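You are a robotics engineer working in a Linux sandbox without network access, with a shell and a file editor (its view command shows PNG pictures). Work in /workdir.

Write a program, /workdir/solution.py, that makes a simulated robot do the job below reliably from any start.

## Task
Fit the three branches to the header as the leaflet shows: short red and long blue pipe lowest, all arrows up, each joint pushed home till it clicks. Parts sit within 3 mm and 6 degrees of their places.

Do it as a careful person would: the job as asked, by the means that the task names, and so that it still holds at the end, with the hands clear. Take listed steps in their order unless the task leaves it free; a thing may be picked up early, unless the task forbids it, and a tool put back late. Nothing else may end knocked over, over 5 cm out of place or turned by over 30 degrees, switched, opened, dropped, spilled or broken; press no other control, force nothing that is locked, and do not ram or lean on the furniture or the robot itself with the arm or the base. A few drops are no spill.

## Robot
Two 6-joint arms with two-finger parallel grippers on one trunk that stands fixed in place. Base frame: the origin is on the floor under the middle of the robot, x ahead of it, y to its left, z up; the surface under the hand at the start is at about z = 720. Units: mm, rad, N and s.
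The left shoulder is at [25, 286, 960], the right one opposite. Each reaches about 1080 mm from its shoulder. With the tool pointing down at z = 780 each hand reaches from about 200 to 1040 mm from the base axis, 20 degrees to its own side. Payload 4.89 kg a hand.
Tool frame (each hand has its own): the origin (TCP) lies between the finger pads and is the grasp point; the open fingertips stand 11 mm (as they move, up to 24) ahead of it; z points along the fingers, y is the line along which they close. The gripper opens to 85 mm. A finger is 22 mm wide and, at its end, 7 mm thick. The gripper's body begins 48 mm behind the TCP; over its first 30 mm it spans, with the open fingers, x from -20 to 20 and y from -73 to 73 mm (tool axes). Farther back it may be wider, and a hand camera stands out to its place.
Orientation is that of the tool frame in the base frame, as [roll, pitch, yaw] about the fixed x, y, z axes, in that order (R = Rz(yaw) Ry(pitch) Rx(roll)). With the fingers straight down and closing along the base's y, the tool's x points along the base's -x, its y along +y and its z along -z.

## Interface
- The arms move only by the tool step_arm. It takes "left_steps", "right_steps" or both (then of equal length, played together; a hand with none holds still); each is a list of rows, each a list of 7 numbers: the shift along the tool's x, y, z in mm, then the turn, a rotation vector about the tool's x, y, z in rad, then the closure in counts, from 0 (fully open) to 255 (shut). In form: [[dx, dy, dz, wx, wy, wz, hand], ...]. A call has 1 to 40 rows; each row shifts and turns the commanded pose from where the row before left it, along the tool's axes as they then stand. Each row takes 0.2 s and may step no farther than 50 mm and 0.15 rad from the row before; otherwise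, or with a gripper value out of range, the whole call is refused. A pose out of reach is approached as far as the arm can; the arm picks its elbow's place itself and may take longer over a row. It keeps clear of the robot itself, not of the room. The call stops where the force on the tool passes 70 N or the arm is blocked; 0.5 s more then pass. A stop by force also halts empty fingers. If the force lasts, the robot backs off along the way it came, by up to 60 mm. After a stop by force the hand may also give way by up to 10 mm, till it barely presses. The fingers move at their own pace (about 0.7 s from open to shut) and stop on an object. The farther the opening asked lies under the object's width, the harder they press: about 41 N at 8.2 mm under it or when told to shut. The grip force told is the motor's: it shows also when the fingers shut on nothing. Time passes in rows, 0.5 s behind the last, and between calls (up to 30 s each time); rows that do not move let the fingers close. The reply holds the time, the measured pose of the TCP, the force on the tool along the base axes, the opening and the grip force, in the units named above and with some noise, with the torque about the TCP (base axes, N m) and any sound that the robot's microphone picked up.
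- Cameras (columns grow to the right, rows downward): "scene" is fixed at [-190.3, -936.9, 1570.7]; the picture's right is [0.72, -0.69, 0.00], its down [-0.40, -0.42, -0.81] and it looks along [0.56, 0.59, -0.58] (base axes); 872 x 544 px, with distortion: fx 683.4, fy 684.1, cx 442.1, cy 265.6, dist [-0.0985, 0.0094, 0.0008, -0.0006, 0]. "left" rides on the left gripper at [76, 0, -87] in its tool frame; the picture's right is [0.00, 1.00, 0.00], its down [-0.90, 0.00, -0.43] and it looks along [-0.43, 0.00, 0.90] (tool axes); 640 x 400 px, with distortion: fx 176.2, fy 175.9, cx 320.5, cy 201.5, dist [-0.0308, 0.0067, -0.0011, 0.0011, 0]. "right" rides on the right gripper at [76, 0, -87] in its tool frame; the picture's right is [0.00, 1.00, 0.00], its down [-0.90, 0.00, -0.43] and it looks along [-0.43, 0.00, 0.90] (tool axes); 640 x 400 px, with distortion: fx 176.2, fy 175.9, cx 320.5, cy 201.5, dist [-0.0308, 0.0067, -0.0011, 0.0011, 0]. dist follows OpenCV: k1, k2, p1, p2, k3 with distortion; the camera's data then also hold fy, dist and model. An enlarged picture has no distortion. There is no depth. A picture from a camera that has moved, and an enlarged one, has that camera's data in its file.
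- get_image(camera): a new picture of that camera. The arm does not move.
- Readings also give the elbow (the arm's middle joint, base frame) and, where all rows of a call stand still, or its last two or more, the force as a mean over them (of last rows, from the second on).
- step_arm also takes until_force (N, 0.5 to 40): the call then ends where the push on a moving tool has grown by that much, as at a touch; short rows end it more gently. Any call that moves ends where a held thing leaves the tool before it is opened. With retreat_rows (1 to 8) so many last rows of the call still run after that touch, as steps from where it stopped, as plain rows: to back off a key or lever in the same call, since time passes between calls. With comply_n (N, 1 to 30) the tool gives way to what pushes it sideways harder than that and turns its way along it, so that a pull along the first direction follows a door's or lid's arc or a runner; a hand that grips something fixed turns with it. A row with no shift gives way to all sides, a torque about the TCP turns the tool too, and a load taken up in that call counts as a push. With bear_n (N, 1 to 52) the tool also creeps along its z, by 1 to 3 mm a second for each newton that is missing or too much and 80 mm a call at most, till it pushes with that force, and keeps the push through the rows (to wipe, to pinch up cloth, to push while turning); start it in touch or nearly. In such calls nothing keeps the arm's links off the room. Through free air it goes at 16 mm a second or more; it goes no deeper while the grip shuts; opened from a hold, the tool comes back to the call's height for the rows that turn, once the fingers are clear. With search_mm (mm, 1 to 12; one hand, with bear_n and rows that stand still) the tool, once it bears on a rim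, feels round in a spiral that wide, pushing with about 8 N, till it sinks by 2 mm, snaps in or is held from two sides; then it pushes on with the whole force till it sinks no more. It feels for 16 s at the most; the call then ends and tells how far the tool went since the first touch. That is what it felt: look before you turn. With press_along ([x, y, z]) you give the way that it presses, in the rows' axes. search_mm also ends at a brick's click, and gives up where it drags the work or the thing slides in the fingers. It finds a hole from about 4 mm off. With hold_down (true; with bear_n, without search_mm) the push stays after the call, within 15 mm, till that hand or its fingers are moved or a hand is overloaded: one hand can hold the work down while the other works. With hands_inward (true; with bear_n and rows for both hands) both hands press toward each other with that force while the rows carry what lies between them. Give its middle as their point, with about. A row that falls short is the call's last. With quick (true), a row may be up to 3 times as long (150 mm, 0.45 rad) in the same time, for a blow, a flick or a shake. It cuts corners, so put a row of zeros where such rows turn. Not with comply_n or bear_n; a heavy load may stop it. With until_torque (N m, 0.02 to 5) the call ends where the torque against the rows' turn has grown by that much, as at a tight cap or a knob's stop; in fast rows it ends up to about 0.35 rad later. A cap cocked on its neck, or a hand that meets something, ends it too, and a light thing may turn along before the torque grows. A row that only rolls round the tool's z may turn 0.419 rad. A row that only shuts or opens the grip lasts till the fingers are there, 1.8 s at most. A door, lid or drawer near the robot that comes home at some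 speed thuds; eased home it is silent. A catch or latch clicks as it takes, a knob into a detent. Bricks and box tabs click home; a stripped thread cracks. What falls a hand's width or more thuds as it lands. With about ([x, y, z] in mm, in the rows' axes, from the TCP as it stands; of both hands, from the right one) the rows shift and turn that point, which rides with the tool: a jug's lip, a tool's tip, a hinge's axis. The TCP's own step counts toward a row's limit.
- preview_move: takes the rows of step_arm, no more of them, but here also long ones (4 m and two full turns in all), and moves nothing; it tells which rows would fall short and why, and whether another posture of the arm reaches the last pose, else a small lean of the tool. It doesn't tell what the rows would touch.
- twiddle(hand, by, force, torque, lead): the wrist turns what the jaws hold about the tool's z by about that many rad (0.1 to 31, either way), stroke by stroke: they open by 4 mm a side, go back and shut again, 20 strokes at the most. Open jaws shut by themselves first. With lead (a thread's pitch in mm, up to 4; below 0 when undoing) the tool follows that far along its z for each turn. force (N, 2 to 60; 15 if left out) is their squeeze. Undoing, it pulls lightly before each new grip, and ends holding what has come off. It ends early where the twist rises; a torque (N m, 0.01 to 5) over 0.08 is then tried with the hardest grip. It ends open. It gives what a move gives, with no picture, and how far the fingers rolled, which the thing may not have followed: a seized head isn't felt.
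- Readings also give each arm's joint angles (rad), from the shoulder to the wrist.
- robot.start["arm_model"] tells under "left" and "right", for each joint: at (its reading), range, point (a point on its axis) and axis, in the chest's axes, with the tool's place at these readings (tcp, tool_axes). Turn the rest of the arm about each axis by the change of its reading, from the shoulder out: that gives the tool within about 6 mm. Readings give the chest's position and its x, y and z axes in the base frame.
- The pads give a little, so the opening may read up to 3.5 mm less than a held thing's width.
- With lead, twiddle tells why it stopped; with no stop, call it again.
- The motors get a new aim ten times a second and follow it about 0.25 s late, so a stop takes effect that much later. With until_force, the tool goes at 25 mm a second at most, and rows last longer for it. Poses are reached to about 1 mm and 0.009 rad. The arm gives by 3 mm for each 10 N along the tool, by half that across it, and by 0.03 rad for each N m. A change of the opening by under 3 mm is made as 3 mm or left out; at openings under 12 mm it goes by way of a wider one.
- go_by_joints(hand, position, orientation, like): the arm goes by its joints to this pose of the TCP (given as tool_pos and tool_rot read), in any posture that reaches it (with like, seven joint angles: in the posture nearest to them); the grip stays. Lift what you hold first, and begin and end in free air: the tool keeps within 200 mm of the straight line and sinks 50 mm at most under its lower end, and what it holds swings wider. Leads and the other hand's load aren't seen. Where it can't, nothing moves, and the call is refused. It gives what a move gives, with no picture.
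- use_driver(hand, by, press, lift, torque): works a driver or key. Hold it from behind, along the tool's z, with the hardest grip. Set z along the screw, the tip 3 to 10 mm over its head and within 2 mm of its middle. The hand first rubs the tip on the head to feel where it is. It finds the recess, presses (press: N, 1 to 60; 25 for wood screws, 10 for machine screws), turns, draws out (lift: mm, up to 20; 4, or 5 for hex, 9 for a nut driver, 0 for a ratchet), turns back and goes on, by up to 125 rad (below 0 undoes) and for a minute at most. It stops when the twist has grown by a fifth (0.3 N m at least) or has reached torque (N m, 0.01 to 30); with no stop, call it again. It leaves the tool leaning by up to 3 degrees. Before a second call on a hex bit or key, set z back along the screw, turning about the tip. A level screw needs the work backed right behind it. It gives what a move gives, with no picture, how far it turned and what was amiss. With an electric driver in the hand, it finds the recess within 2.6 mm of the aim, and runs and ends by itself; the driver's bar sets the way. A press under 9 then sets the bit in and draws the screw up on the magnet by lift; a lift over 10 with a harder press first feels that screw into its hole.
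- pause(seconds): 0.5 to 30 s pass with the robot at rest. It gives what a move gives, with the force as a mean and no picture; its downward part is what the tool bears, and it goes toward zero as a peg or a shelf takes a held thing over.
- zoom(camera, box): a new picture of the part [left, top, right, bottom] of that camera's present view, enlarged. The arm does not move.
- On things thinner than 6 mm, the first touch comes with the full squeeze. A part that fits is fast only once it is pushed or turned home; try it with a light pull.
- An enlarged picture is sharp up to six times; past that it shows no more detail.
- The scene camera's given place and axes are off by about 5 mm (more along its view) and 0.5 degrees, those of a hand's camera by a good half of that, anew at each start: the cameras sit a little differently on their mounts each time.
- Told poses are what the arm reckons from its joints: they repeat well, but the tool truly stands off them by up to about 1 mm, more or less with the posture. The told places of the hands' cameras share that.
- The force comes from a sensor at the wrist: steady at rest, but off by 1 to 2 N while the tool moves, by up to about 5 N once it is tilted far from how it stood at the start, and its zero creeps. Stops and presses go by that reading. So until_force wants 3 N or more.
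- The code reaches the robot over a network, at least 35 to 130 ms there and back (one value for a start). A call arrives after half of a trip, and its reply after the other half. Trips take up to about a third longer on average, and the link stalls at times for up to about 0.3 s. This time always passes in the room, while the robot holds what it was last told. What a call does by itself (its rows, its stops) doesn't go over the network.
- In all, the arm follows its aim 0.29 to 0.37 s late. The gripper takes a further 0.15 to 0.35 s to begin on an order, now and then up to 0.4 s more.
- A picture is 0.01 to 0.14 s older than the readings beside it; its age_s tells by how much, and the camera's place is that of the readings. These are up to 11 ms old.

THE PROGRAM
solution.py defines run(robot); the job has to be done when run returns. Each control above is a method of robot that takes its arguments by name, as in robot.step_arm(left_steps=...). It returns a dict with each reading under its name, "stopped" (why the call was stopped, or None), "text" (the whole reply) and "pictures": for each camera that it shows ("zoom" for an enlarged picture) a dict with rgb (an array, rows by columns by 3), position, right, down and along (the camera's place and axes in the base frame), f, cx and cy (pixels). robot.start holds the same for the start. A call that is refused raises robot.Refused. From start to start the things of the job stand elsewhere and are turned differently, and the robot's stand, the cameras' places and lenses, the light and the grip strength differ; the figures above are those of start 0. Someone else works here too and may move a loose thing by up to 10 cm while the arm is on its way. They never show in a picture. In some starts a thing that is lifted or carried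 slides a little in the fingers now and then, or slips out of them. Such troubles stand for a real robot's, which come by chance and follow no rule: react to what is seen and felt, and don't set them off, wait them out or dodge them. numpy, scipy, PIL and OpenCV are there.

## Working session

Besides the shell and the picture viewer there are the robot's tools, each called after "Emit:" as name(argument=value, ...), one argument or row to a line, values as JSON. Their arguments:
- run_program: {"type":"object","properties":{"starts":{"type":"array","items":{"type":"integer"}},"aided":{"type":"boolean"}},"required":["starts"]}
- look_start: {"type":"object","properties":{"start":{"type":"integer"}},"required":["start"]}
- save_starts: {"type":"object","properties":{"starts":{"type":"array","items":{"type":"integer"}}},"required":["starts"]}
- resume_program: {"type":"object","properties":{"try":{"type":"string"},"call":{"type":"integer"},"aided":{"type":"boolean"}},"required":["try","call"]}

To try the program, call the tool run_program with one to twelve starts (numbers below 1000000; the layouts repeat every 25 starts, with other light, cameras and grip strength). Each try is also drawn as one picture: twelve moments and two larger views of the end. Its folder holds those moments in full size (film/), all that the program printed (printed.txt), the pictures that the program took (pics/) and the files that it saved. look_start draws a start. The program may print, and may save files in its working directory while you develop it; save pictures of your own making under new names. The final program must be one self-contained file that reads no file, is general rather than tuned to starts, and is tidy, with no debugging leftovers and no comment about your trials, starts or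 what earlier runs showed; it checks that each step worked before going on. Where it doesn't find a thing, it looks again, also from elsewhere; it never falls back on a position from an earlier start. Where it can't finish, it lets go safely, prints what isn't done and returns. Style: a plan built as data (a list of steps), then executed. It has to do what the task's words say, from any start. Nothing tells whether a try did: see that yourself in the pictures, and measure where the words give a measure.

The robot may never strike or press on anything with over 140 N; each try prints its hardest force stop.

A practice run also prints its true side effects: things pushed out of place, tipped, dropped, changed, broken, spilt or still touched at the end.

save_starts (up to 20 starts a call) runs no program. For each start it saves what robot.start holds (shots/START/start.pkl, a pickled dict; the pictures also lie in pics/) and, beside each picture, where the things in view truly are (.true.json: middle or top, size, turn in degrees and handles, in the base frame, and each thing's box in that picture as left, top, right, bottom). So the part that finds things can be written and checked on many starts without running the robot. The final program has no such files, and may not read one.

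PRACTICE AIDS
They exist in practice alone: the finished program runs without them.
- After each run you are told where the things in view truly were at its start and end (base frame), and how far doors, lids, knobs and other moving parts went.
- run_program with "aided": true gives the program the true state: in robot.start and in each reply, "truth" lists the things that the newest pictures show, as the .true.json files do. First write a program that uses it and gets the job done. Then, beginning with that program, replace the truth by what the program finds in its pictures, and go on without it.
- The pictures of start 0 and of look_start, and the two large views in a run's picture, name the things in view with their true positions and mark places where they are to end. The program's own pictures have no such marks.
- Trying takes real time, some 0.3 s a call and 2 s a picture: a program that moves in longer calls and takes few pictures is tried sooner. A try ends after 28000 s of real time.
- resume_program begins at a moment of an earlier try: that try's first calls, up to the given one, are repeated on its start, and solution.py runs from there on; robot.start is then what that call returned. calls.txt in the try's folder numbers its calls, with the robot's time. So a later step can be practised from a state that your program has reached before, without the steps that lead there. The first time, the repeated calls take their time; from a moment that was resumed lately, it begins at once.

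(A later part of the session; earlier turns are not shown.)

```bash
cd /workdir && cat src/f_grip.py
```

```text
# ---------------------------------------------------------------- choosing a grip

STAND_OFF = 60.0
FITTING_SLANTS = (48, 55, 62, 69, 75)
MOVING_SLANTS = (45, 60, 75, 90, 105, 120, 135)


@dataclass
class Room:
    """What a hand has to keep clear of. It may come close to the floors' tops."""
    floors: list
    things: list

    @property
    def solids(self):
        return self.floors + self.things

    def near(self, point, radius):
        return Room(*([s for s in solids if s.distance(point) < radius] for solids in (self.floors, self.things)))

    def margin(self, points):
        """How far the points could be off before they touch something, up to 4.5 mm."""
        if distances(self.floors, points, 5.0).min() < 0.6:
            return 0.0
        return min(distances(self.things, points, 4.5).min(), distances(self.floors, points + 4 * UP, 4.5).min())


@dataclass(frozen=True)
class Grip:
    """A way to hold a part across its axis.

    along: where on the axis. around: the side that the hand comes from. slant: the angle between the
    hand and the part's top end. reach: how far the fingertips pass the axis. mirrored: camera toward the top.
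    """
    part: Part
    along: float
    around: float
    slant: float
    reach: float
    mirrored: bool

    @cached_property
    def width(self):
        return 2 * self.part.radius_at(self.along)

    @cached_property
    def tool(self):
        """The tool's pose in the part's frame."""
        z = -(np.cos(self.slant) * UP + np.sin(self.slant) * level(self.around))
        p = self.along * UP - (fingertip(self.width) - self.reach) * z
        return Pose(p, axes(z, UP if self.mirrored else -UP))

    def contact(self):
        return pad_contact(replace(self, mirrored=False, around=self.around * self.part.hexagon))


class EndGrip(Grip):
    """A way to hold a part by its two ends; along is then a shift to the side."""

    @cached_property
    def width(self):
        return self.part.length

    @cached_property
    def tool(self):
        z, side = -level(self.around), level(self.around + np.pi / 2)
        p = self.along * side - (fingertip(self.width) - self.reach) * z
        return Pose(p, axes(z, side if self.mirrored else -side))

    def contact(self):
        return 16.0


@lru_cache(maxsize=None)
def pad_contact(grip):
    """The length along which both pads bear on the part; 0 where something else meets them first."""
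    points = grip.tool.local(grip.part.fine_points)
    gap = np.abs(points[:, 1]) - grip.width / 2
    outside = np.maximum(np.abs(points[:, 0]) - 11, points[:, 2] - fingertip(grip.width))
    if (gap[outside < 1.0] > 0.45).any():
        return 0.0
    heights = grip.part.fine_points[(outside < 0) & (gap > -0.45), 2]
    return float(np.ptp(heights)) if len(heights) else 0.0


def grips_for(part, pose, fitting):
    """(cost, grip) for the grips from above on a part in this pose, the handiest first."""
    found, half = [], part.length / 2 - 3
    places = np.linspace(-half, half, int(half / 2.2) + 1)
    manners = list(product((6, 4, 2), (False, True)))
    slants = np.radians(FITTING_SLANTS if fitting else MOVING_SLANTS)
    for around, slant in product(np.radians(np.arange(0, 360, 7.5)), slants):
        tool = pose @ Grip(part, 0, around, slant, 0, False).tool
        roll, steepness = abs(np.arcsin(tool.y[2])), np.arccos(-tool.z[2])
        if roll > 0.7 or steepness > 1.15:
            continue
        cost = 2.5 * roll + (2 * abs(slant - np.radians(62)) if fitting else 0.6 * steepness)
        found += [(cost + 0.008 * abs(along) + 0.12 * (6 - reach)
                   + fitting * (0.8 * mirrored + 0.08 * max(0, 8 - half - along)),
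                   Grip(part, along, around, slant, reach, mirrored))
                  for along, (reach, mirrored) in product(places, manners)]
        if np.isclose(slant, np.pi / 2) and part.length < 77 and abs(pose.z[2]) < 0.5:
            found += [(cost + 0.4 + 0.08 * abs(shift) + 0.2 * (6 - reach),
                       EndGrip(part, shift, around, slant, reach + 1, mirrored))
                      for shift, (reach, mirrored) in product((0, 3, -3, 6, -6), manners)]
    return sorted(found, key=lambda pair: pair[0])


@dataclass
class Pick:
    """Which arm takes a part how, with what opening, and the pose in which it leaves it."""
    cost: float
    arm: Arm
    grip: Grip
    opening: float
    goal: Pose


def cheapest(options):
    return min(options, key=lambda option: option[0], default=None)


def finger_room(grip, tool, room):
    """(cost, opening) of the best opening for reaching round the part; None where the fingers don't fit."""
    if room.margin(tool(finger_points(round(grip.width)))) < 0.9:
        return None
    options = []
    for play, cost in ((16, 0.0), (10, 0.15), (6, 0.5), (4, 1.2)):
        opening = min(85, round(grip.width + play))
        points = finger_points(opening)
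        if distances(grip.part.solids, grip.tool(points), 3.0).min() > 1.2:
            margin = room.margin(tool(points))
            if margin > 0.9:
                options.append((cost + 4 / margin - 4 / 4.5, opening))
            if margin > 4:
                break
    return cheapest(options)


def arm_cost(arm, tool, opening, room):
    """How awkward it is for the arm to come to this pose from its stand-off; None where it can't."""
    poses = tool, tool.shifted(-STAND_OFF * tool.z), tool.shifted(STAND_OFF * UP)
    if any(arm.joints(pose) is None or abs(arm.twist(pose)) > MAX_TWIST - 0.06 for pose in poses):
        return None
    solids = room.solids + arm.other.parked
    gap = min(arm.clearance(pose, opening, solids, fingers=k == 1) for k, pose in enumerate(poses))
    if gap < 4:
        return None
    span = arm.joints(tool)[1] - arm.shoulder
    strain = max(0, np.linalg.norm(span) - 700) / 120 + max(0, 320 - np.linalg.norm(span[:2])) / 60
    strain += max(0, -arm.side * tool.p[1] - 50) / 400
    return 5 / gap + strain + 3 * max(0, abs(tool.z @ arm.wrist(tool.p, tool.z)[1]) - 0.7)


def best_pick(sighting, fitting, arms, room, destination, limit, shunned=()):
    """The best way, cheaper than the limit, to take the part to its destination; or None.

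    destination(arm, grip) gives (cost, the part's pose there), or None.
    """
    best, close = None, room.near(sighting.pose.p, 110)
    for cost, grip in grips_for(sighting.part, sighting.pose, fitting):
        if cost > limit - 0.25:
            break
        contact = grip.contact()
        tool = sighting.pose @ grip.tool
        fingers = contact > 11 and finger_room(grip, tool, close)
        if not fingers:
            continue
        cost += fingers[0] + 0.07 * max(0, 22 - contact)
        for arm in arms:
            own = cost + sum(0.5 * (tried.arm is arm) + 1.0 * (tried.grip == grip) for tried in shunned)
            leaving = own < limit - 0.25 and destination(arm, grip)
            coming = leaving and own + leaving[0] < limit and arm_cost(arm, tool, fingers[1], room)
            if coming and own + coming + leaving[0] < limit:
                limit = own + coming + leaving[0]
                best = Pick(limit, arm, grip, fingers[1], leaving[1])
    return best


def seating(part, seat, room):
    """The destination of a part that is to be fitted: its seat, turned as the hand needs or the leaflet shows."""
    costs = {}

    def cost_at(arm, tool, opening):
        if room.near(tool.p, 70).margin(tool(finger_points(opening))) < 2.5:
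            return None
        cost = arm_cost(arm, tool, opening, room)
        return cost and cost + 0.25 * angle_between(-tool.z * (1, 1, 0), level(np.pi - 0.6 * arm.side))

    def destination(arm, grip):
        if part.hexagon:
            spins = [np.pi] if part.handle else sorted([0, np.pi], key=lambda s: np.cos(s + grip.around))
        else:
            spins = np.pi - arm.side * np.radians([35, 0, 65, -30, 90]) - grip.around
        options = []
        for spin in spins:
            goal = seat @ Pose(R=turn(spin * UP))
            tool = goal @ grip.tool
            key = arm, *np.round(tool.p / 3), *np.round(tool.R.ravel(), 2)
            if key not in costs:
                costs[key] = cost_at(arm, tool, round(grip.width + 8))
            if costs[key]:
                options.append((costs[key], goal))
                if costs[key] < 0.4:
                    break
        return cheapest(options)

    return destination


def laying(part, spots, room):
    """The destination of a part that is to be laid on one of the free spots, handy for a new grip."""
    lean = np.arctan2(part.radius_at(-part.length) - part.radius_at(part.length), part.length - JOINT_DEPTH)
    faces = np.radians((90, -90, 30, -30) if part.handle else range(30, 360, 60))

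    def destination(arm, grip):
        top = max(faces, key=lambda face: np.cos(face - grip.around)) if part.hexagon else grip.around
        options = []
        for (rank, spot), heading in product(enumerate(spots), np.radians([90, 45, -90, -45]) * arm.side):
            R = axes(np.cos(lean) * level(heading) - np.sin(lean) * UP, UP) @ turn(-top * UP)
            pose = Pose(spot - UP * (part.points @ R.T)[:, 2].min(), R)
            drop = max(0.0, spot[2] + 0.8 - (pose @ grip.tool)(finger_points(round(grip.width + 6)))[:, 2].min())
            if drop > 10 or options and cheapest(options)[0] < 0.4 + 0.05 * rank + 0.15 * drop:
                break
            cost = arm_cost(arm, pose.shifted(drop * UP) @ grip.tool, grip.width + 6, room)
            if cost:
                options.append((cost + 0.05 * rank + 0.15 * drop, pose.shifted(drop * UP)))
        return cheapest(options)

    return destination


def drag_for(sighting, arms, room):
    """(arm, tool pose, opening, shift) for pulling a hemmed-in part, under two fingertips, to where it is free."""
    part, pose = sighting.part, sighting.pose
    radius, top = part.radius_at(0), unit(UP - pose.z * pose.z[2])
    opening, around = round(0.7 * radius), np.arctan2(top @ pose.y, top @ pose.x)
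    touch = pose.p + top * (0.94 * radius + fingertip(opening))
    room = room.near(pose.p, 240)
    solids = room.things + [Solid(s.pose.shifted(-4 * UP), s.half) for s in room.floors]
    points = pose(part.points)
    least = min(1.0, distances(solids, points).min() - 0.3)
    grips = [Grip(part, share * part.length, around, np.pi / 2, 4, False) for share in (0, 0.35, -0.35)]
    for length, heading in product(range(15, 120, 12), np.radians(np.arange(0, 360, 15))):
        shift = length * level(heading)
        path = np.linspace(0, 1, length // 4 + 1)[:, None] * shift
        if distances(solids, points + path[:, None]).min() < least:
            continue
        if distances(room.floors, pose.p + path - radius * UP).max() > 2.5:
            continue
        if max(room.margin((pose.shifted(shift) @ g.tool)(finger_points(round(g.width + 8)))) for g in grips) < 4:
            continue
        for arm, way in product(arms, (1, -1)):
            tool = Pose(touch, axes(-top, way * pose.z))
            if all(arm_cost(arm, tool.shifted(step), opening, room) for step in (path[0], path[len(path) // 2], shift)):
                return arm, tool, opening, shift
    return None
```

```bash
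cd /workdir && cat src/g_bench.py
```

```text
# ---------------------------------------------------------------- moving about and looking

# Looks at the header for the cameras' seats: tool's lean and its heading, wrist twist, distance.
CALIBRATION_LOOKS = ((0.0, 0.0, 0.5, 210), (0.0, 0.0, 2.0, 290), (0.0, 0.0, -1.1, 290),
                     (0.65, 0.0, 0.4, 230), (0.78, -1.2, -0.7, 260), (0.78, -0.7, 2.6, 260))
# Places of the camera over each half of the kit: for the usual survey, and for one from elsewhere.
SURVEYS = (((-190, 140), (-190, 400), (50, 400), (215, 380), (70, 140)),
           ((-290, 60), (-260, 330), (-120, 540), (150, 520), (190, 290), (0, 260), (120, 30), (-60, 60)))


def bearing(azimuth, elevation):
    return np.cos(elevation) * level(azimuth) + np.sin(elevation) * UP


def corners(middle, half):
    return np.add(middle, np.array(list(product((-1, 1), repeat=3))) * half)


def high_ways(arm, start, goal):
    """Lists of stops between two poses: none at first, then higher and higher over the table."""
    def lifted(pose, height, back):
        return Pose((max(min(pose.p[0], 400), pose.p[0] - back), pose.p[1], max(pose.p[2], height)), pose.R)

    yield []
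    top = max(start.p[2], goal.p[2])
    for height, back in product((top, top + 50, top + 110, 1100, 1170), (0, 130)):
        rise = [lifted(start, height, 0), lifted(start, height, back)]
        fall = [lifted(goal, height, back), lifted(goal, height, 0)]
        yield rise + fall
        yield rise + [arm.posed((rise[1].p + fall[0].p) / 2, -UP, (arm.twist(start) + arm.twist(goal)) / 2)] + fall


def skim(poses, clear):
    """The poses, each raised no more than it takes to be clear; None where that can't be done."""
    rises, rise = [], 0
    for pose in poses:
        while rise > 0 and clear(pose.shifted((rise - 10) * UP)):
            rise -= 10
        while not clear(pose.shifted(rise * UP)):
            rise += 10
            if rise > 380:
                return None
        rises.append(rise)
    ramp = -45.0 * np.maximum(np.abs(np.arange(-8, 9)) - 1, 0)
    return [pose.shifted(rise * UP) for pose, rise in zip(poses, ndimage.grey_dilation(rises, structure=ramp))]


def low_ways(arm, start, goal, clear):
    """Lists of stops that keep a load low and turn it upright late: a round part that falls far rolls far."""
    height = min(start.p[2], goal.p[2])
    first, last = (Pose((*pose.p[:2], height), pose.R) for pose in (start, goal))
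    flat = -bearing(np.arctan2(-goal.z[1], -goal.z[0]), np.arcsin(-start.z[2]))
    span = np.linalg.norm(first.p - last.p)
    near, front = (arm.posed(p, flat, arm.twist(goal))
                   for p in (last.p + (first.p - last.p) * min(1, 110 / (span + 1)), last.p - (110, 0, 0)))
    corner = Pose((min(front.p[0], first.p[0]), first.p[1], height), first.R)
    courses = [[first, last]] + [[first, near, last], [first, front, last], [first, corner, front, last]] * int(span > 30)
    ways = [skim([first] + [pose for a, b in zip(course, course[1:]) for pose in arm.between(a, b, 20.0)], clear)
            for course in courses]
    return sorted(filter(None, ways), key=lambda way: sum((pose.p[2] - TABLE_Z) ** 2 for pose in way))


def winding_ways(arm, start, goal, clear):
    """Lists of stops found by trying steps out from both ends, for where the plain ways are barred."""
    def passable(a, b):
        return all(clear(pose) for pose in arm.between(a, b, 32.0)[::-1])

    random = np.random.default_rng(len(arm.dead_ends))
    trees = [[start]], [[goal]]
    for attempt in range(400):
        paths, others = trees[attempt % 2], trees[1 - attempt % 2]
        path = paths[int(len(paths) * random.random() ** 0.5)]
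        stop = arm.posed(path[-1].p + random.normal((0, 0, 30), 50), path[-1].z + random.normal((0, 0, -0.3), 0.3),
                         0.8 * arm.twist(path[-1]))
        if len(path) < 6 and passable(path[-1], stop):
            paths.append(path + [stop])
            other = others[random.integers(len(others))]
            if passable(stop, other[-1]):
                way = paths[-1][1:] + other[:0:-1]
                yield way if paths is trees[0] else way[::-1]


class Bench:
    """What is known about the table, and the moves and looks that go by it."""

    def __init__(self, robot):
        self.arms = left, right = [Arm(robot, "left"), Arm(robot, "right")]
        left.other, right.other = right, left
        self.kit = None
        self.floors = [TABLE.placed(Pose((TABLE_Z + LEAFLET_HEIGHT) * UP))]
        self.fixtures, self.clutter = [], []
        self.loose, self.fitted = {}, {}
        self.stale = False

    def room(self, *without):
        parts = [s for s in (*self.loose.values(), *self.fitted.values()) if s.part not in without]
        return Room(self.floors, self.fixtures + self.clutter + [solid for s in parts for solid in s.solids()])

    def blockers(self, part):
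        """The solids that may hide the part."""
        return self.floors[3:] + [s for s in self.room(part).things if isinstance(s, Solid)]

    def route(self, arm, goal, load=None, hard=False):
        """Poses that lead to the goal clear of everything, one a row; None if there are none, even on a hard search."""
        start = arm.pose
        solids = self.room().solids + arm.other.solids(arm.other.pose)
        ends = [(end.p, arm.clearance(end, arm.width, solids, load)) for end in (start, goal)]
        step, margin = (32.0, 16.0) if load is None else (9.0, 12.0)

        def clear(pose, spare=0.0):
            needs = [gap - 2 + 0.1 * np.linalg.norm(pose.p - p) for p, gap in ends if np.isfinite(gap)]
            return arm.clearance(pose, arm.width, solids, load) >= min(margin, *needs) + spare

        if not np.isfinite(ends[1][1]) or any(end.near(goal, 15, 0.1) for end in arm.dead_ends):
            return None
        low = [] if load is None else low_ways(arm, start, goal, lambda pose: clear(pose, 1.5))
        for way in chain(low, high_ways(arm, start, goal), winding_ways(arm, start, goal, clear) if hard else ()):
            stops = [start] + way + [goal]
            poses = [pose for a, b in zip(stops, stops[1:]) for pose in arm.between(a, b, step) + [b] * (load is None)]
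            if all(clear(pose) for pose in poses[::-1]) and arm.can_follow(poses):
                if load is not None:
                    note("  way", len(low), [k for k, w in enumerate(low) if w is way], len(poses), np.array([p.p[2] - TABLE_Z for p in poses[::6]]).round())
                return poses
        return None

    def drive(self, arm, poses):
        """Follows a route; a goal that the arm did not get to is not tried again."""
        if not arm.follow(poses) or not arm.pose.near(poses[-1], 8, 0.1):
            note("  stopped at", self.kit and self.kit.local(arm.pose.p), arm.pose.z, arm.width, arm.reading["text"][-330:])
            if arm.closure == 255 and (arm.empty or "held thing" in str(arm.reading["stopped"])):
                raise Trouble(f"the part slipped out of the {arm.name} hand")
            arm.dead_ends.append(poses[-1])
            raise Trouble(f"the {arm.name} hand stopped on its way")

    def travel(self, arm, goal, load=None):
        """Moves the tool through free air; load holds the points of what it carries, in the tool's frame."""
        poses = self.route(arm, goal, load)
        if poses is None and arm.other.closure < 255:
            self.park(arm.other)
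        poses = poses or self.route(arm, goal, load, hard=True)
        if poses is None:
            raise Trouble(f"no free way for the {arm.name} hand")
        self.drive(arm, poses)

    def park(self, arm):
        """Takes the hand out of the way; where the other one hinders that, the other one goes first."""
        for mover in (arm, arm.other, arm):
            if arm.pose.near(arm.rest, 10, 0.1):
                return
            poses = (mover is arm or mover.closure < 255) and self.route(mover, mover.rest, hard=True)
            if poses:
                mover.follow(poses)
        if not arm.pose.near(arm.rest, 10, 0.1):
            raise Trouble(f"the {arm.name} hand did not get out of the way")

    def go_to_see(self, arm, points, bearings, distance, blockers=()):
        """Brings the camera to where it sees the points along one of the bearings; tells whether it could."""
        middle = np.mean(points, 0)
        solids = self.room().solids + arm.other.solids(arm.other.pose)
        twists = sorted(np.arange(-2.8, 2.9, 0.4), key=lambda twist: abs(twist - 0.7 * arm.twist(arm.pose)))
        for way in bearings:
            eye = middle + distance * way
            if distances(blockers, np.linspace(middle + 25 * way, eye, 30), 20.0).min() < 14:
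                continue
            leans = (0.0, 0.6, 1.0) if way[2] > 0.8 else (0.6, 1.0, 0.3)
            poses = (arm.with_camera_at(eye, (lean - 1) * UP - lean * way, twist) for lean, twist in product(leans, twists))
            pose = next((p for p in poses if arm.sees(p, points) and arm.clearance(p, arm.width, solids) > 24), None)
            route = pose and self.route(arm, pose)
            if route:
                self.drive(arm, route)
                return True
        return False

    def view(self, arm, points, bearings, distance, blockers=()):
        """A list with one picture of the points, or with none where the hand finds no place for it."""
        return [arm.look(points)] if self.go_to_see(arm, points, bearings, distance, blockers) else []

    def find_header(self):
        """Finds the kit, the leaflets and the true seats of the cameras."""
        for x, y in ((600, 260), (480, 200), (680, 340)):
            views = []
            for arm in sorted(self.arms, key=lambda a: a.side * a.pose.p[1]):
                self.travel(arm, arm.posed((x, y * arm.side, 1110), -UP, 0.2 * arm.side))
                views.append(arm.look())
            kit = find_kit(views)
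            if kit is not None and self.study_header(kit, views):
                return
        raise Trouble("the header is not in sight")

    def study_header(self, kit, overviews):
        self.furnish(kit, overviews)
        self.floors.append(box((-400, 400), (-700, 700), (0, 105)).placed(kit))
        outline, views = kit(corners((-10, 0, 55), (25, 110, 30))), []
        for arm in self.arms:
            self.park(arm.other)
            for lean, heading, twist, distance in CALIBRATION_LOOKS:
                z = -bearing(np.pi + heading * arm.side, np.pi / 2 - lean)
                sight = arm.posed(kit.p, z, twist * arm.side).R @ unit((-0.25 * (lean > 0), 0, 1))
                pose = arm.with_camera_at(kit((0, 0, 65)) - distance * sight, z, twist * arm.side)
                route = arm.clearance(pose, arm.width, self.room().solids) > 15 and self.route(arm, pose)
                if route:
                    self.drive(arm, route)
                    views.append(arm.look(outline))
        kit, scores = calibrate(kit, views, self.arms)
        note("calibration", kit.p, scores, *[np.r_[a.mount.p, Rotation.from_matrix(a.mount.R).as_rotvec()] for a in self.arms])
        if np.median(scores) < 0.45:
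            for arm in self.arms:
                arm.mount = Pose()
            return False
        self.furnish(kit, overviews)
        return True

    def furnish(self, kit, overviews):
        self.kit = kit
        self.floors = [solid.placed(kit) for solid in (TABLE, BOARD, STAND, RACK)]
        self.fixtures = find_backdrop(kit, overviews) + HEADER.placed(kit) + [peg.placed(kit) for peg in PEGS]

    def survey(self, eyes, mistaken=()):
        """Looks over the table from these places and finds the parts that are not fitted yet."""
        views = []
        for arm in sorted(self.arms, key=lambda a: a.side * a.pose.p[1]):
            self.park(arm.other)
            for x, y in eyes:
                spot = self.kit((x, y * arm.side, 20))
                pose = Pose(spot + 385 * UP - np.diag([-1, 1, -1]) @ CAMERA_AT, np.diag([-1, 1, -1]))
                route = self.route(arm, pose)
                if route:
                    self.drive(arm, route)
                    views.append(arm.look(corners(spot + (20, 0, 0), (150, 150, 0))))
        self.loose = {name: s for name, s in self.loose.items() if s.pose.p[2] > self.kit.p[2] + RIM}
        self.clutter, self.stale = [], False
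        known = self.blockers(None)[1:] + [LABEL.placed(self.kit)]

        def chart(blockers):
            return Chart(self.kit, (-400, 340), (-660, 660), 2, views, lambda c: ground(c) + AXIS_HEIGHT, blockers)

        wanted = [part for name, part in PARTS.items() if name not in self.fitted and name not in self.loose]
        for sighting in find_parts(wanted, chart(known), views, self.kit, known + self.floors[3:], list(mistaken)):
            self.loose[sighting.part.name] = sighting
            note("  found", sighting.part.name, self.kit.local(sighting.pose.p), sighting.pose.z, sighting.score, sighting.sureness)
        self.clutter = [Clutter(chart(known + [s for sighting in self.loose.values() for s in sighting.solids()]))]

    def inspect(self, sighting):
        """Looks at a loose part from close by; gives a new sighting and the pictures, or None if it isn't there."""
        part, pose = sighting.part, sighting.pose
        points = pose(corners((0, 0, 0), (part.radius + 6, part.radius + 6, part.length / 2 + 8)))
        if abs(pose.z[2]) < 0.7:
            across = np.arctan2(pose.z[1], pose.z[0]) + np.pi / 2
            looks = [[bearing(across + side + swing, height) for height in heights for swing in (0, 0.6, -0.6)]
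                     for heights in ((1.2, 1.35, 1.5), (0.85, 1.0)) for side in (0, np.pi)]
        else:
            looks = [[bearing(np.pi + side + swing, height) for height in (0.7, 0.9, 1.1) for swing in (0, 0.4, -0.4)]
                     for side in (0.75, -0.75, 1.9, -1.9)]
        views, blockers = [], self.blockers(part)
        for arm in sorted(self.arms, key=lambda a: -a.side * (pose.p[1] - self.kit.p[1] / 2)):
            self.park(arm.other)
            arm.open_to(max(60, arm.width))
            for bearings in looks:
                new = self.view(arm, points, bearings, 205, blockers) or self.view(arm, points, bearings, 290, blockers)
                views += new
                if new and len(views) >= 2:
                    sighting = examine(part, pose, views, blockers)
                    note("  inspect", part.name, self.kit.local(sighting.pose.p), sighting.pose.z, sighting.score, sighting.sureness)
                    if sighting.score > 0.45 and sighting.sureness > 0.15:
                        return sighting, views
                    if sighting.score < 0.25:
                        return None
            if len(views) >= 3:
                break
        return None

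    def locate(self, part):
        """Brings the part's pose up to date, looking further and further for it."""
        mistaken = []
        for eyes in (None, SURVEYS[0], SURVEYS[1], SURVEYS[0] + SURVEYS[1])[self.stale:]:
            if eyes:
                self.survey(eyes, mistaken)
            if part.name in self.loose:
                found = self.inspect(self.loose[part.name])
                if found:
                    self.loose[part.name], views = found
                    self.refresh_neighbours(part, views)
                    return
                mistaken += [self.loose.pop(part.name)] * bool(eyes)
        raise Trouble(f"the {part.name} is not in sight")

    def refresh_neighbours(self, part, views):
        """Corrects the poses of the parts next to this one, as far as the pictures show them."""
        own = self.loose[part.name]
        for other in self.loose.values():
            if other is not own and distances(other.solids(), own.pose(part.points)).min() < 30:
                pose, scores = fit_pose(other.part, other.pose, views, (2, 2, 2, 0.04, 0.04, 1e-4), self.blockers(other.part))
                if scores.min() > 0.45:
                    other.pose = pose
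```

```bash
cd /workdir && cat src/h_work.py src/i_plan.py src/z_run.py
```

```text
# ---------------------------------------------------------------- handling the parts

LIFT, HOVER = 30.0, 6.5
REGRIP_COST = 2.2


@dataclass
class Hold:
    """A part in a hand; like a grip, it knows the tool's pose in the part's frame."""
    arm: Arm
    part: Part
    tool: Pose

    @property
    def pose(self):
        return self.arm.pose @ self.tool.inv()

    @pose.setter
    def pose(self, pose):
        self.tool = pose.inv() @ self.arm.pose

    @property
    def width(self):
        return self.arm.width

    @property
    def around(self):
        return float(np.arctan2(-self.tool.z[1], -self.tool.z[0]))


def spread_of(part, shift, tilt):
    """How far a guess at a part's pose may be off, for fit_pose."""
    return np.array([shift, shift, 1.4 * shift, tilt, tilt, 1.5 * tilt if part.hexagon else 1e-4])


class Fitter(Bench):
    """Takes the parts and fits them."""

    def __init__(self, robot):
        super().__init__(robot)
        self.held = None
        self.tried = []
        self.near_joint = False

    def seat(self, part):
        return self.kit @ seat_of(*place_of(part))

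    def base_of(self, part):
        """The shape that the part is pushed onto, and its pose."""
        branch, layer = place_of(part)
        if layer == 0:
            return SOCKET, self.kit @ Pose((0, BRANCH_Y[branch], RIM))
        below = self.fitted[BRANCHES[branch][layer - 1]]
        return below.part, below.pose

    def to_seat(self, part):
        return seating(part, self.seat(part), self.room(part))

    def to_free_spot(self, part):
        room, spots, chosen = self.room(part), self.clutter[0].spots, []
        origin = (self.held or self.loose[part.name]).pose.p
        detour = np.linalg.norm(spots - self.seat(part).p, axis=1) + 0.5 * np.linalg.norm(spots - origin, axis=1)
        for spot in spots[np.argsort(detour)]:
            if all(np.linalg.norm(spot - other) > 55 for other in chosen):
                chosen += [spot] * int(distances(room.things, spot[None] + 12 * UP, 100.0)[0] > 72)
        return laying(part, chosen[:14], room)

    def plan_pick(self, part, fitting, limit, ignoring=None):
        destination = self.to_seat(part) if fitting else self.to_free_spot(part)
        tried = [pick for pick in self.tried if pick.grip.part is part]
        return best_pick(self.loose[part.name], fitting, self.arms, self.room(part, ignoring), destination, limit, tried)

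    # ---- taking and laying down

    def last_look(self, arm, sighting):
        """The loose part's pose as this hand sees it just before it reaches for it."""
        def place(_, change):
            return Pose(sighting.pose.p + (*change[:2], 0), turn(change[2] * UP) @ sighting.pose.R)

        part = sighting.part
        view = arm.look(sighting.pose(1.2 * part.points))
        change, scores = align(part, [view], place, (1.5, 1.5, 0.02), self.blockers(part))
        note("  last look", change, scores)
        if scores[0] < 0.33 or np.linalg.norm(change[:2]) > 4:
            raise Trouble(f"the {part.name} has moved")
        return place(view, change)

    def take(self, pick):
        """Reaches for a loose part, grips it and lifts it."""
        arm, grip, part = pick.arm, pick.grip, pick.grip.part
        note("  pick", part.name, arm.name, type(grip).__name__, pick.cost, "s", grip.along, "th", np.degrees(grip.slant), "reach", grip.reach, grip.mirrored, "open", pick.opening)
        sighting = self.loose[part.name]
        self.tried.append(pick)
        self.park(arm.other)
        arm.open_to(max(pick.opening, 60))
        tool = sighting.pose @ grip.tool
        self.travel(arm, tool.shifted(-STAND_OFF * tool.z))
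        pose = self.last_look(arm, sighting)
        tool = pose @ grip.tool
        arm.open_to(pick.opening)
        near = tool.shifted(-26 * tool.z)
        if arm.move(near, 12.0, until_force=12):
            arm.settle(near, 0.4)
            arm.move(tool, 4.0, until_force=6)
        note("  down", tool.local(arm.pose.p), bool(arm.reading["stopped"]), arm.force)
        if tool.local(arm.pose.p)[2] < -1.5 - grip.reach / 2:
            raise Trouble(f"the fingers met something next to the {part.name}")
        arm.open_to(0)
        note("  shut", arm.width, grip.width, arm.force, arm.reading[arm.name + "_grasp_force"])
        if not -3.5 < arm.width - grip.width < 2.5:
            raise Trouble(f"the grip on the {part.name} is not sound")
        del self.loose[part.name]
        self.held = Hold(arm, part, pose.inv() @ arm.pose)
        if not arm.move(arm.pose.shifted(LIFT * UP), 6.0):
            note("  stopped at", arm.pose.p - tool.p, arm.width, arm.reading["stopped"])
            raise Trouble(f"the {part.name} did not come up")
        self.check_hold()

    def check_hold(self):
        """Measures how the part sits in the fingers."""
        hold, part = self.held, self.held.part
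        if hold.arm.empty:
            raise Trouble(f"the {part.name} slipped out")
        views = [hold.arm.look(hold.pose(part.points * (1.5, 1.5, 1.4)))]
        pose, scores = fit_pose(part, hold.pose, views, spread_of(part, 1.2, 0.03))
        if scores[0] < 0.62:
            slides = product((0, 8, -8, 16, -16), (0, 0.25, -0.25))
            starts = [hold.arm.pose.nudged([0, 0, 0, 0, swing, 0]) @ hold.tool.inv() @ Pose(slide * UP) for slide, swing in slides]
            fits = [fit_pose(part, start, views, spread_of(part, 3, 0.1), guesses=80) for start in starts]
            pose, scores = max([(pose, scores + 0.03)] + fits, key=lambda fit: fit[1][0])
        note("  in hand", hold.arm.pose.R.T @ (pose.p - hold.pose.p), np.degrees(angle_between(pose.z, hold.pose.z)), scores)
        if scores[0] < 0.35:
            raise Trouble(f"the {part.name} does not show in the fingers")
        hold.pose = pose

    def carry(self, destination, height):
        """Brings the held part to this height over its destination; gives the pose that it is to have there."""
        hold = self.held
        for _ in range(3):
            choice = destination(hold.arm, hold)
            if choice is None:
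                break
            above = choice[1].shifted(height * UP)
            self.travel(hold.arm, above @ hold.tool, hold.tool.local(hold.part.points))
            self.check_hold()
            if np.linalg.norm(hold.pose.p - above.p) < 5 and angle_between(hold.pose.z, above.z) < 0.07:
                return choice[1]
        raise Trouble(f"the {hold.part.name} does not sit well in the fingers")

    def let_go(self, arm):
        """Opens the fingers and draws the hand back."""
        self.held = None
        arm.open_to(min(85, max(arm.width, 20) + 9))
        arm.move(arm.pose.shifted(-STAND_OFF * arm.pose.z), 15.0, until_force=15)

    def lay_down(self):
        hold = self.held
        goal = self.carry(self.to_free_spot(hold.part), 20)
        hold.arm.move(goal.shifted(-1.0 * UP) @ hold.tool, 4.0, until_force=4)
        note("  laid", hold.pose.p - goal.p, bool(hold.arm.reading["stopped"]), self.kit.local(goal.p))
        self.loose[hold.part.name] = Sighting(hold.part, goal, 1.0, 1.0)
        self.let_go(hold.arm)

    def drag(self, part):
        """Pulls a part that the fingers cannot get round to where they can."""
        plan = drag_for(self.loose[part.name], self.arms, self.room(part))
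        if plan is None:
            raise Trouble(f"there is no way to get at the {part.name}")
        arm, tool, opening, shift = plan
        note("  drag", part.name, arm.name, shift)
        self.park(arm.other)
        self.travel(arm, tool.shifted(-STAND_OFF * tool.z))
        tool = tool.shifted(self.last_look(arm, self.loose[part.name]).p - self.loose[part.name].pose.p)
        arm.open_to(opening)
        arm.move(tool.shifted(3 * tool.z), 4.0, until_force=4)
        arm.move(arm.pose.shifted(shift), 4.0, bear_n=5)
        note("  dragged", arm.pose.p - tool.p, arm.force, arm.reading["stopped"])
        arm.move(arm.pose.shifted(-STAND_OFF * tool.z), 10.0)
        self.loose[part.name].pose = self.loose[part.name].pose.shifted(shift)

    def make_room(self, part):
        """Moves a neighbour that is in the way of the fingers, or else the part itself."""
        points = self.loose[part.name].pose(part.points)
        for other in list(self.loose.values()):
            if other.part is not part and distances(other.solids(), points).min() < 25:
                if self.plan_pick(part, False, 3.0, ignoring=other.part):
                    self.locate(other.part)
                    pick = self.plan_pick(other.part, False, 5.0)
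                    if pick:
                        self.take(pick)
                        return self.lay_down()
        return self.drag(part)

    # ---- fitting

    def watch(self, points):
        """Brings the free arm to where it sees the points from another side than the holding one; a list of it."""
        holder = self.held.arm
        arm, taken = holder.other, np.arctan2(-holder.pose.z[1], -holder.pose.z[0])
        sides = sorted((1, -1), key=lambda side: -level(taken + side * 1.4) @ (-1, 0.8 * arm.side, 0))
        blockers = self.blockers(None) + [solid.placed(holder.pose) for solid in palm_solids(22)]
        for distance, side in product((250, 320, 400), sides):
            bearings = [bearing(taken + side * apart, height)
                        for height in (0.45, 0.7) for apart in (1.3, 1.0, 1.7, 0.8, 2.1)]
            if self.go_to_see(arm, points, bearings, distance, blockers):
                return [arm]
        return []

    def line_up(self, goal, watchers):
        """Brings the held part upright and right over its joint, by pictures of both; gives the seat as seen."""
        hold, part = self.held, self.held.part
        base, base_pose = self.base_of(part)
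        lift, foot = (JOINT_DEPTH + HOVER) * UP, -part.length / 2 * UP
        for _ in range(5):
            points = np.vstack([hold.pose(part.points), corners(goal(foot), (15, 15, 8))])
            views = [arm.look(points) for arm in [hold.arm] + watchers]
            others = self.blockers(base) + [s.placed(hold.arm.pose) for s in hand_solids(hold.width)[:10]]
            pose, scores = fit_pose(part, hold.pose, views, spread_of(part, 1.5, 0.02), others)
            if scores.mean() < 0.42:
                note("  line up weak", scores)
                hold.arm.move(hold.arm.pose.shifted(20 * UP), 10.0)
                self.check_hold()
                hold.arm.move(goal.shifted(lift) @ hold.tool, 5.0, until_force=8)
                continue
            hold.pose = pose
            if part.arrow and np.subtract(*arrow_match(part, pose, views)) < -0.15:
                raise Trouble(f"the arrows on the {part.name} point down")
            others = [s for s in others if s.distance(base_pose.p - 5 * UP) > 0] + part.placed(pose)
            seen, found = fit_pose(base, base_pose, views, (1.5, 1.5, 1, 0.002, 0.002, 1e-4), others)
            seat = Pose(goal.p + (seen.p - base_pose.p) * (found.mean() > 0.35), goal.R if part.hexagon else axes(UP, pose.x))
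            off = pose(foot) - seat(foot) - lift
            skew = Rotation.from_matrix(seat.R.T @ pose.R).magnitude()
            note("  line up", off, np.degrees(skew), scores, "base", seen.p - base_pose.p, found)
            hold.arm.settle(seat.shifted(lift) @ hold.tool, 0.25)
            if np.linalg.norm(off[:2]) < 1.0 and skew < 0.025:
                return seat
        raise Trouble(f"the {part.name} does not come into line")

    def square_up(self, seat, watchers):
        """Turns a valve that is part way in its joint till it faces as it should."""
        hold = self.held
        for _ in range(2):
            views = [arm.look(hold.pose(hold.part.points)) for arm in [hold.arm] + watchers]
            hand = [solid.placed(hold.arm.pose) for solid in hand_solids(hold.width)[:10]]
            pose, scores = fit_pose(hold.part, hold.pose, views, (1, 1, 1, 0.01, 0.01, 0.06), self.blockers(None) + hand)
            spin = np.arcsin(pose.x @ seat.y)
            note("  spin", np.degrees(spin), scores)
            if scores.mean() < 0.5 or abs(spin) < 0.015:
                return
            hold.pose = pose
            hold.arm.move(Pose(pose.p, turn(-spin * UP) @ pose.R) @ hold.tool, 1.0)

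    def push_in(self, seat, watchers, feel):
        """Lowers the held part into its joint and pushes till it clicks; tells whether it has entered."""
        hold, arm = self.held, self.held.arm

        def proud():
            return hold.pose.p[2] - seat.p[2]

        def lower(depth, force):
            arm.move(arm.pose.shifted(-depth * UP), 3.0, until_force=force)
            note("  lower", depth, force, hold.pose.p - seat.p, arm.force, bool(arm.reading["stopped"]), arm.clicked)
            if arm.empty and not arm.clicked:
                raise Trouble(f"the {hold.part.name} slipped out")

        arm.clicked = False
        lower(proud() - 8, 8)
        if proud() > JOINT_DEPTH - 4 and feel:
            arm.play([np.zeros(6)] * 3, bear_n=10, search_mm=4, press_along=(-UP @ arm.pose.R).tolist())
            note("  search", hold.pose.p - seat.p, arm.reading["stopped"], arm.clicked)
        if proud() > JOINT_DEPTH - 4:
            return False
        if hold.part.hexagon and not arm.clicked:
            self.square_up(seat, watchers)
        for force in (26, 34):
            if not arm.clicked:
                lower(max(proud(), 0) + 5.5, force)
        return arm.clicked or proud() < JOINT_DEPTH - 8

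    def insert(self):
        """Carries the held part to its joint, pushes it in and lets go; tells whether it clicked."""
        hold, part, arm = self.held, self.held.part, self.held.arm
        self.near_joint = True
        goal = self.carry(self.to_seat(part), JOINT_DEPTH + 20)
        hover = goal.shifted((JOINT_DEPTH + HOVER) * UP)
        watchers = self.watch(corners(hover.p - 12 * UP, (14, 14, part.length / 2 + 12)))
        for feel in (False, True, True):
            arm.move(hover @ hold.tool, 6.0, until_force=15)
            if self.push_in(self.line_up(goal, watchers), watchers, feel):
                self.let_go(arm)
                return goal, arm.clicked, [a.look(goal(1.3 * part.points)) for a in [arm] + watchers]
        raise Trouble(f"the {part.name} does not go into its joint")

    def press_home(self, part, pose):
        """Presses from above on a part that stands in its joint; tells whether it clicked."""
        room, opening = self.room(part), max(0, round(2 * part.radius_at(part.length) - 13))
        top = pose.p + UP * (part.length / 2 + fingertip(opening))
        options = [(arm_cost(arm, tool, opening, room), arm, tool) for arm in self.arms
                   for tool in (Pose(top, axes(-UP, level(k * np.pi / 4))) for k in range(8))]
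        best = cheapest([option for option in options if option[0]])
        if best is None:
            raise Trouble(f"no hand gets over the {part.name}")
        _, arm, tool = best
        self.loose[part.name] = Sighting(part, pose, 1.0, 1.0)
        self.park(arm.other)
        arm.open_to(opening)
        self.travel(arm, tool.shifted(30 * UP))
        arm.clicked = False
        arm.move(tool.shifted(-35 * UP), 4.0, until_force=36)
        note("  pressed", arm.pose.p - tool.p, arm.force, bool(arm.reading["stopped"]), arm.clicked)
        arm.move(tool.shifted(STAND_OFF * UP), 15.0)
        arm.open_to(60)
        return arm.clicked

    def in_joint(self, part, views, guess):
        """The part's pose, if the pictures show it standing in its joint the right way round; else None."""
        fits = [fit_pose(part, guess.shifted(rise * UP), views, spread_of(part, 1.5, 0.02), self.blockers(part))
                for rise in (0, 5, 10, 15)]
        pose, scores = max(fits, key=lambda fit: fit[1].mean())
        skew = Rotation.from_matrix(pose.R @ guess.R.T).magnitude()
        note("  in joint", pose.p - guess.p, np.degrees(skew), "spin", np.degrees(pose.x @ guess.y), scores)
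        return pose if scores.mean() > 0.42 and skew < 0.09 and np.linalg.norm((pose.p - guess.p)[:2]) < 3 else None

    def views_of_joint(self, part):
        seat = self.seat(part)
        arm = max(self.arms, key=lambda a: a.side * self.kit.local(seat.p)[1])
        self.park(arm.other)
        arm.open_to(60)
        points = corners(seat.p + 8 * UP, (20, 20, part.length / 2 + 12))
        return [view for side in (0.7, -0.7) for view in self.view(
            arm, points, [bearing(np.pi + k * side, height) for k in (1, 0.6) for height in (0.5, 0.8)], 230)]

    def finish(self, part, goal, clicked, views):
        """Makes sure that the part which stands in its joint is home."""
        for pressed in (False, True, True):
            pose = self.in_joint(part, views, goal)
            if pose is None:
                views = self.views_of_joint(part)
                pose = self.in_joint(part, views, goal) if views else None
            if pose is None and not clicked:
                break
            if pose is None or pose.p[2] - goal.p[2] < (3.0 if clicked else 2.0) and (clicked or pressed):
                self.loose.pop(part.name, None)
                self.fitted[part.name] = Sighting(part, goal, 1.0, 1.0)
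                self.near_joint = False
                return
            clicked = self.press_home(part, pose)
            views = self.views_of_joint(part)
        raise Trouble(f"the {part.name} is not home")

    def left_in_joint(self, part):
        """Sees whether the part has dropped into its joint, and finishes it if it stands there as it should."""
        self.near_joint = False
        views, seat = self.views_of_joint(part), self.seat(part)
        if not views:
            return
        found = max((examine(part, seat.shifted(rise * UP), views, self.blockers(part)) for rise in (2, 10, 18)),
                    key=lambda sighting: sighting.score)
        note("  left in joint?", found.score, found.sureness, found.pose.p - seat.p, found.pose.z)
        if found.score > 0.45:
            self.loose[part.name] = found
            facing = -found.pose.x @ seat.x
            turned = facing < 0.997 if part.handle else part.hexagon and abs(facing) < 0.997
            if found.pose.z[2] > 0.99 and not turned:
                self.finish(part, Pose(seat.p, axes(UP, found.pose.x)), False, views)

    def fit(self, part):
        """Gets the part into its place, by way of a free spot where it cannot be taken well as it lies."""
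        if self.near_joint:
            self.left_in_joint(part)
        for _ in range(4):
            if part.name in self.fitted:
                return
            self.locate(part)
            direct = self.plan_pick(part, True, 6.0)
            moving = None
            if direct is None or direct.cost > REGRIP_COST + 0.8:
                moving = self.plan_pick(part, False, direct.cost - REGRIP_COST if direct else 5.5)
            if moving:
                self.take(moving)
                self.lay_down()
            elif direct:
                self.take(direct)
                self.finish(part, *self.insert())
            else:
                self.make_room(part)
        if part.name not in self.fitted:
            raise Trouble(f"the {part.name} cannot be taken")

    def recover(self):
        """Gets the hands free after a trouble; a part that is still held is laid down."""
        self.stale = True
        hold = self.held
        if hold and not hold.arm.empty:
            if hold.arm.move(hold.arm.pose.shifted(40 * UP), 8.0, until_force=12):
                self.near_joint = False
                try:
                    return self.lay_down()
                except Trouble:
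                    hold.arm.move(hold.arm.pose.shifted(-300 * UP), 5.0, until_force=4)
        for arm in self.arms:
            if arm.clearance(arm.pose, arm.width, self.room().solids) < 20 or hold and arm is hold.arm:
                self.let_go(arm)
            arm.open_to(60)
        return None

    def clear_hands(self):
        for arm in self.arms:
            self.park(arm)

# ---------------------------------------------------------------- the plan

@dataclass
class Step:
    title: str
    action: object
    arguments: tuple = ()
    tries: int = 3


def build_plan(fitter):
    """The leaflet's layers from the bottom up; the middle branch goes first, while there is room beside it."""
    steps = [Step("find the header", fitter.find_header), Step("find the parts", fitter.survey, (SURVEYS[0],))]
    for layer, branch in product(range(4), ("blue", "red", "white")):
        part = PARTS[BRANCHES[branch][layer]]
        steps.append(Step(f"fit the {part.name} to the {branch} branch", fitter.fit, (part,), tries=8))
    return steps + [Step("clear the hands", fitter.clear_hands)]


def carry_out(step, fitter):
    """Tries the step until it has worked; tells whether it did."""
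    for _ in range(step.tries):
        note("==", step.title, max(a.reading["time_s"] for a in fitter.arms))
        try:
            step.action(*step.arguments)
            return True
        except Trouble as trouble:
            print(f"{step.title}: {trouble}")
            fitter.recover()
    return False


def run(robot):
    fitter = Fitter(robot)
    plan = build_plan(fitter)
    for index, step in enumerate(plan):
        if not carry_out(step, fitter):
            carry_out(plan[-1], fitter)
            print("Not done:", "; ".join(left.title for left in plan[index:-1] or plan[-1:]))
            return
    print("All three branches are fitted.")


def note(*items):
    np.set_printoptions(suppress=True, linewidth=200)
    with open("notes.txt", "a") as f:
        print(*[np.round(v, 2) if isinstance(v, (float, np.ndarray, np.floating)) else v for v in items], file=f)


_print = print


def print(*items, file=None):
    _print(*items, file=file)
    if file is None:
        note("!!", *items)


_recover = Fitter.recover
_dumps = []


def recover(self):
    import copyreg, pickle
    robot = self.arms[0].robot
    if len(_dumps) < 3:
        _dumps.append(1)
        saved = [(a.robot, a.reading) for a in self.arms]
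        for a in self.arms:
            a.robot, a.reading = None, {k: v for k, v in a.reading.items() if k != "pictures"}
        class P(pickle.Pickler):
            def persistent_id(self, obj):
                return obj.__name__ if isinstance(obj, type) and obj.__module__ == Fitter.__module__ else "part:" + obj.name if isinstance(obj, Part) else None
        try:
            P(open(f"state{len(_dumps)}.pkl", "wb"), 2).dump((type(self), self.__dict__))
        except Exception as e:
            note("dump failed", repr(e))
        for a, (r, d) in zip(self.arms, saved):
            a.robot, a.reading = r, d
    return _recover(self)


Fitter.recover = recover
```

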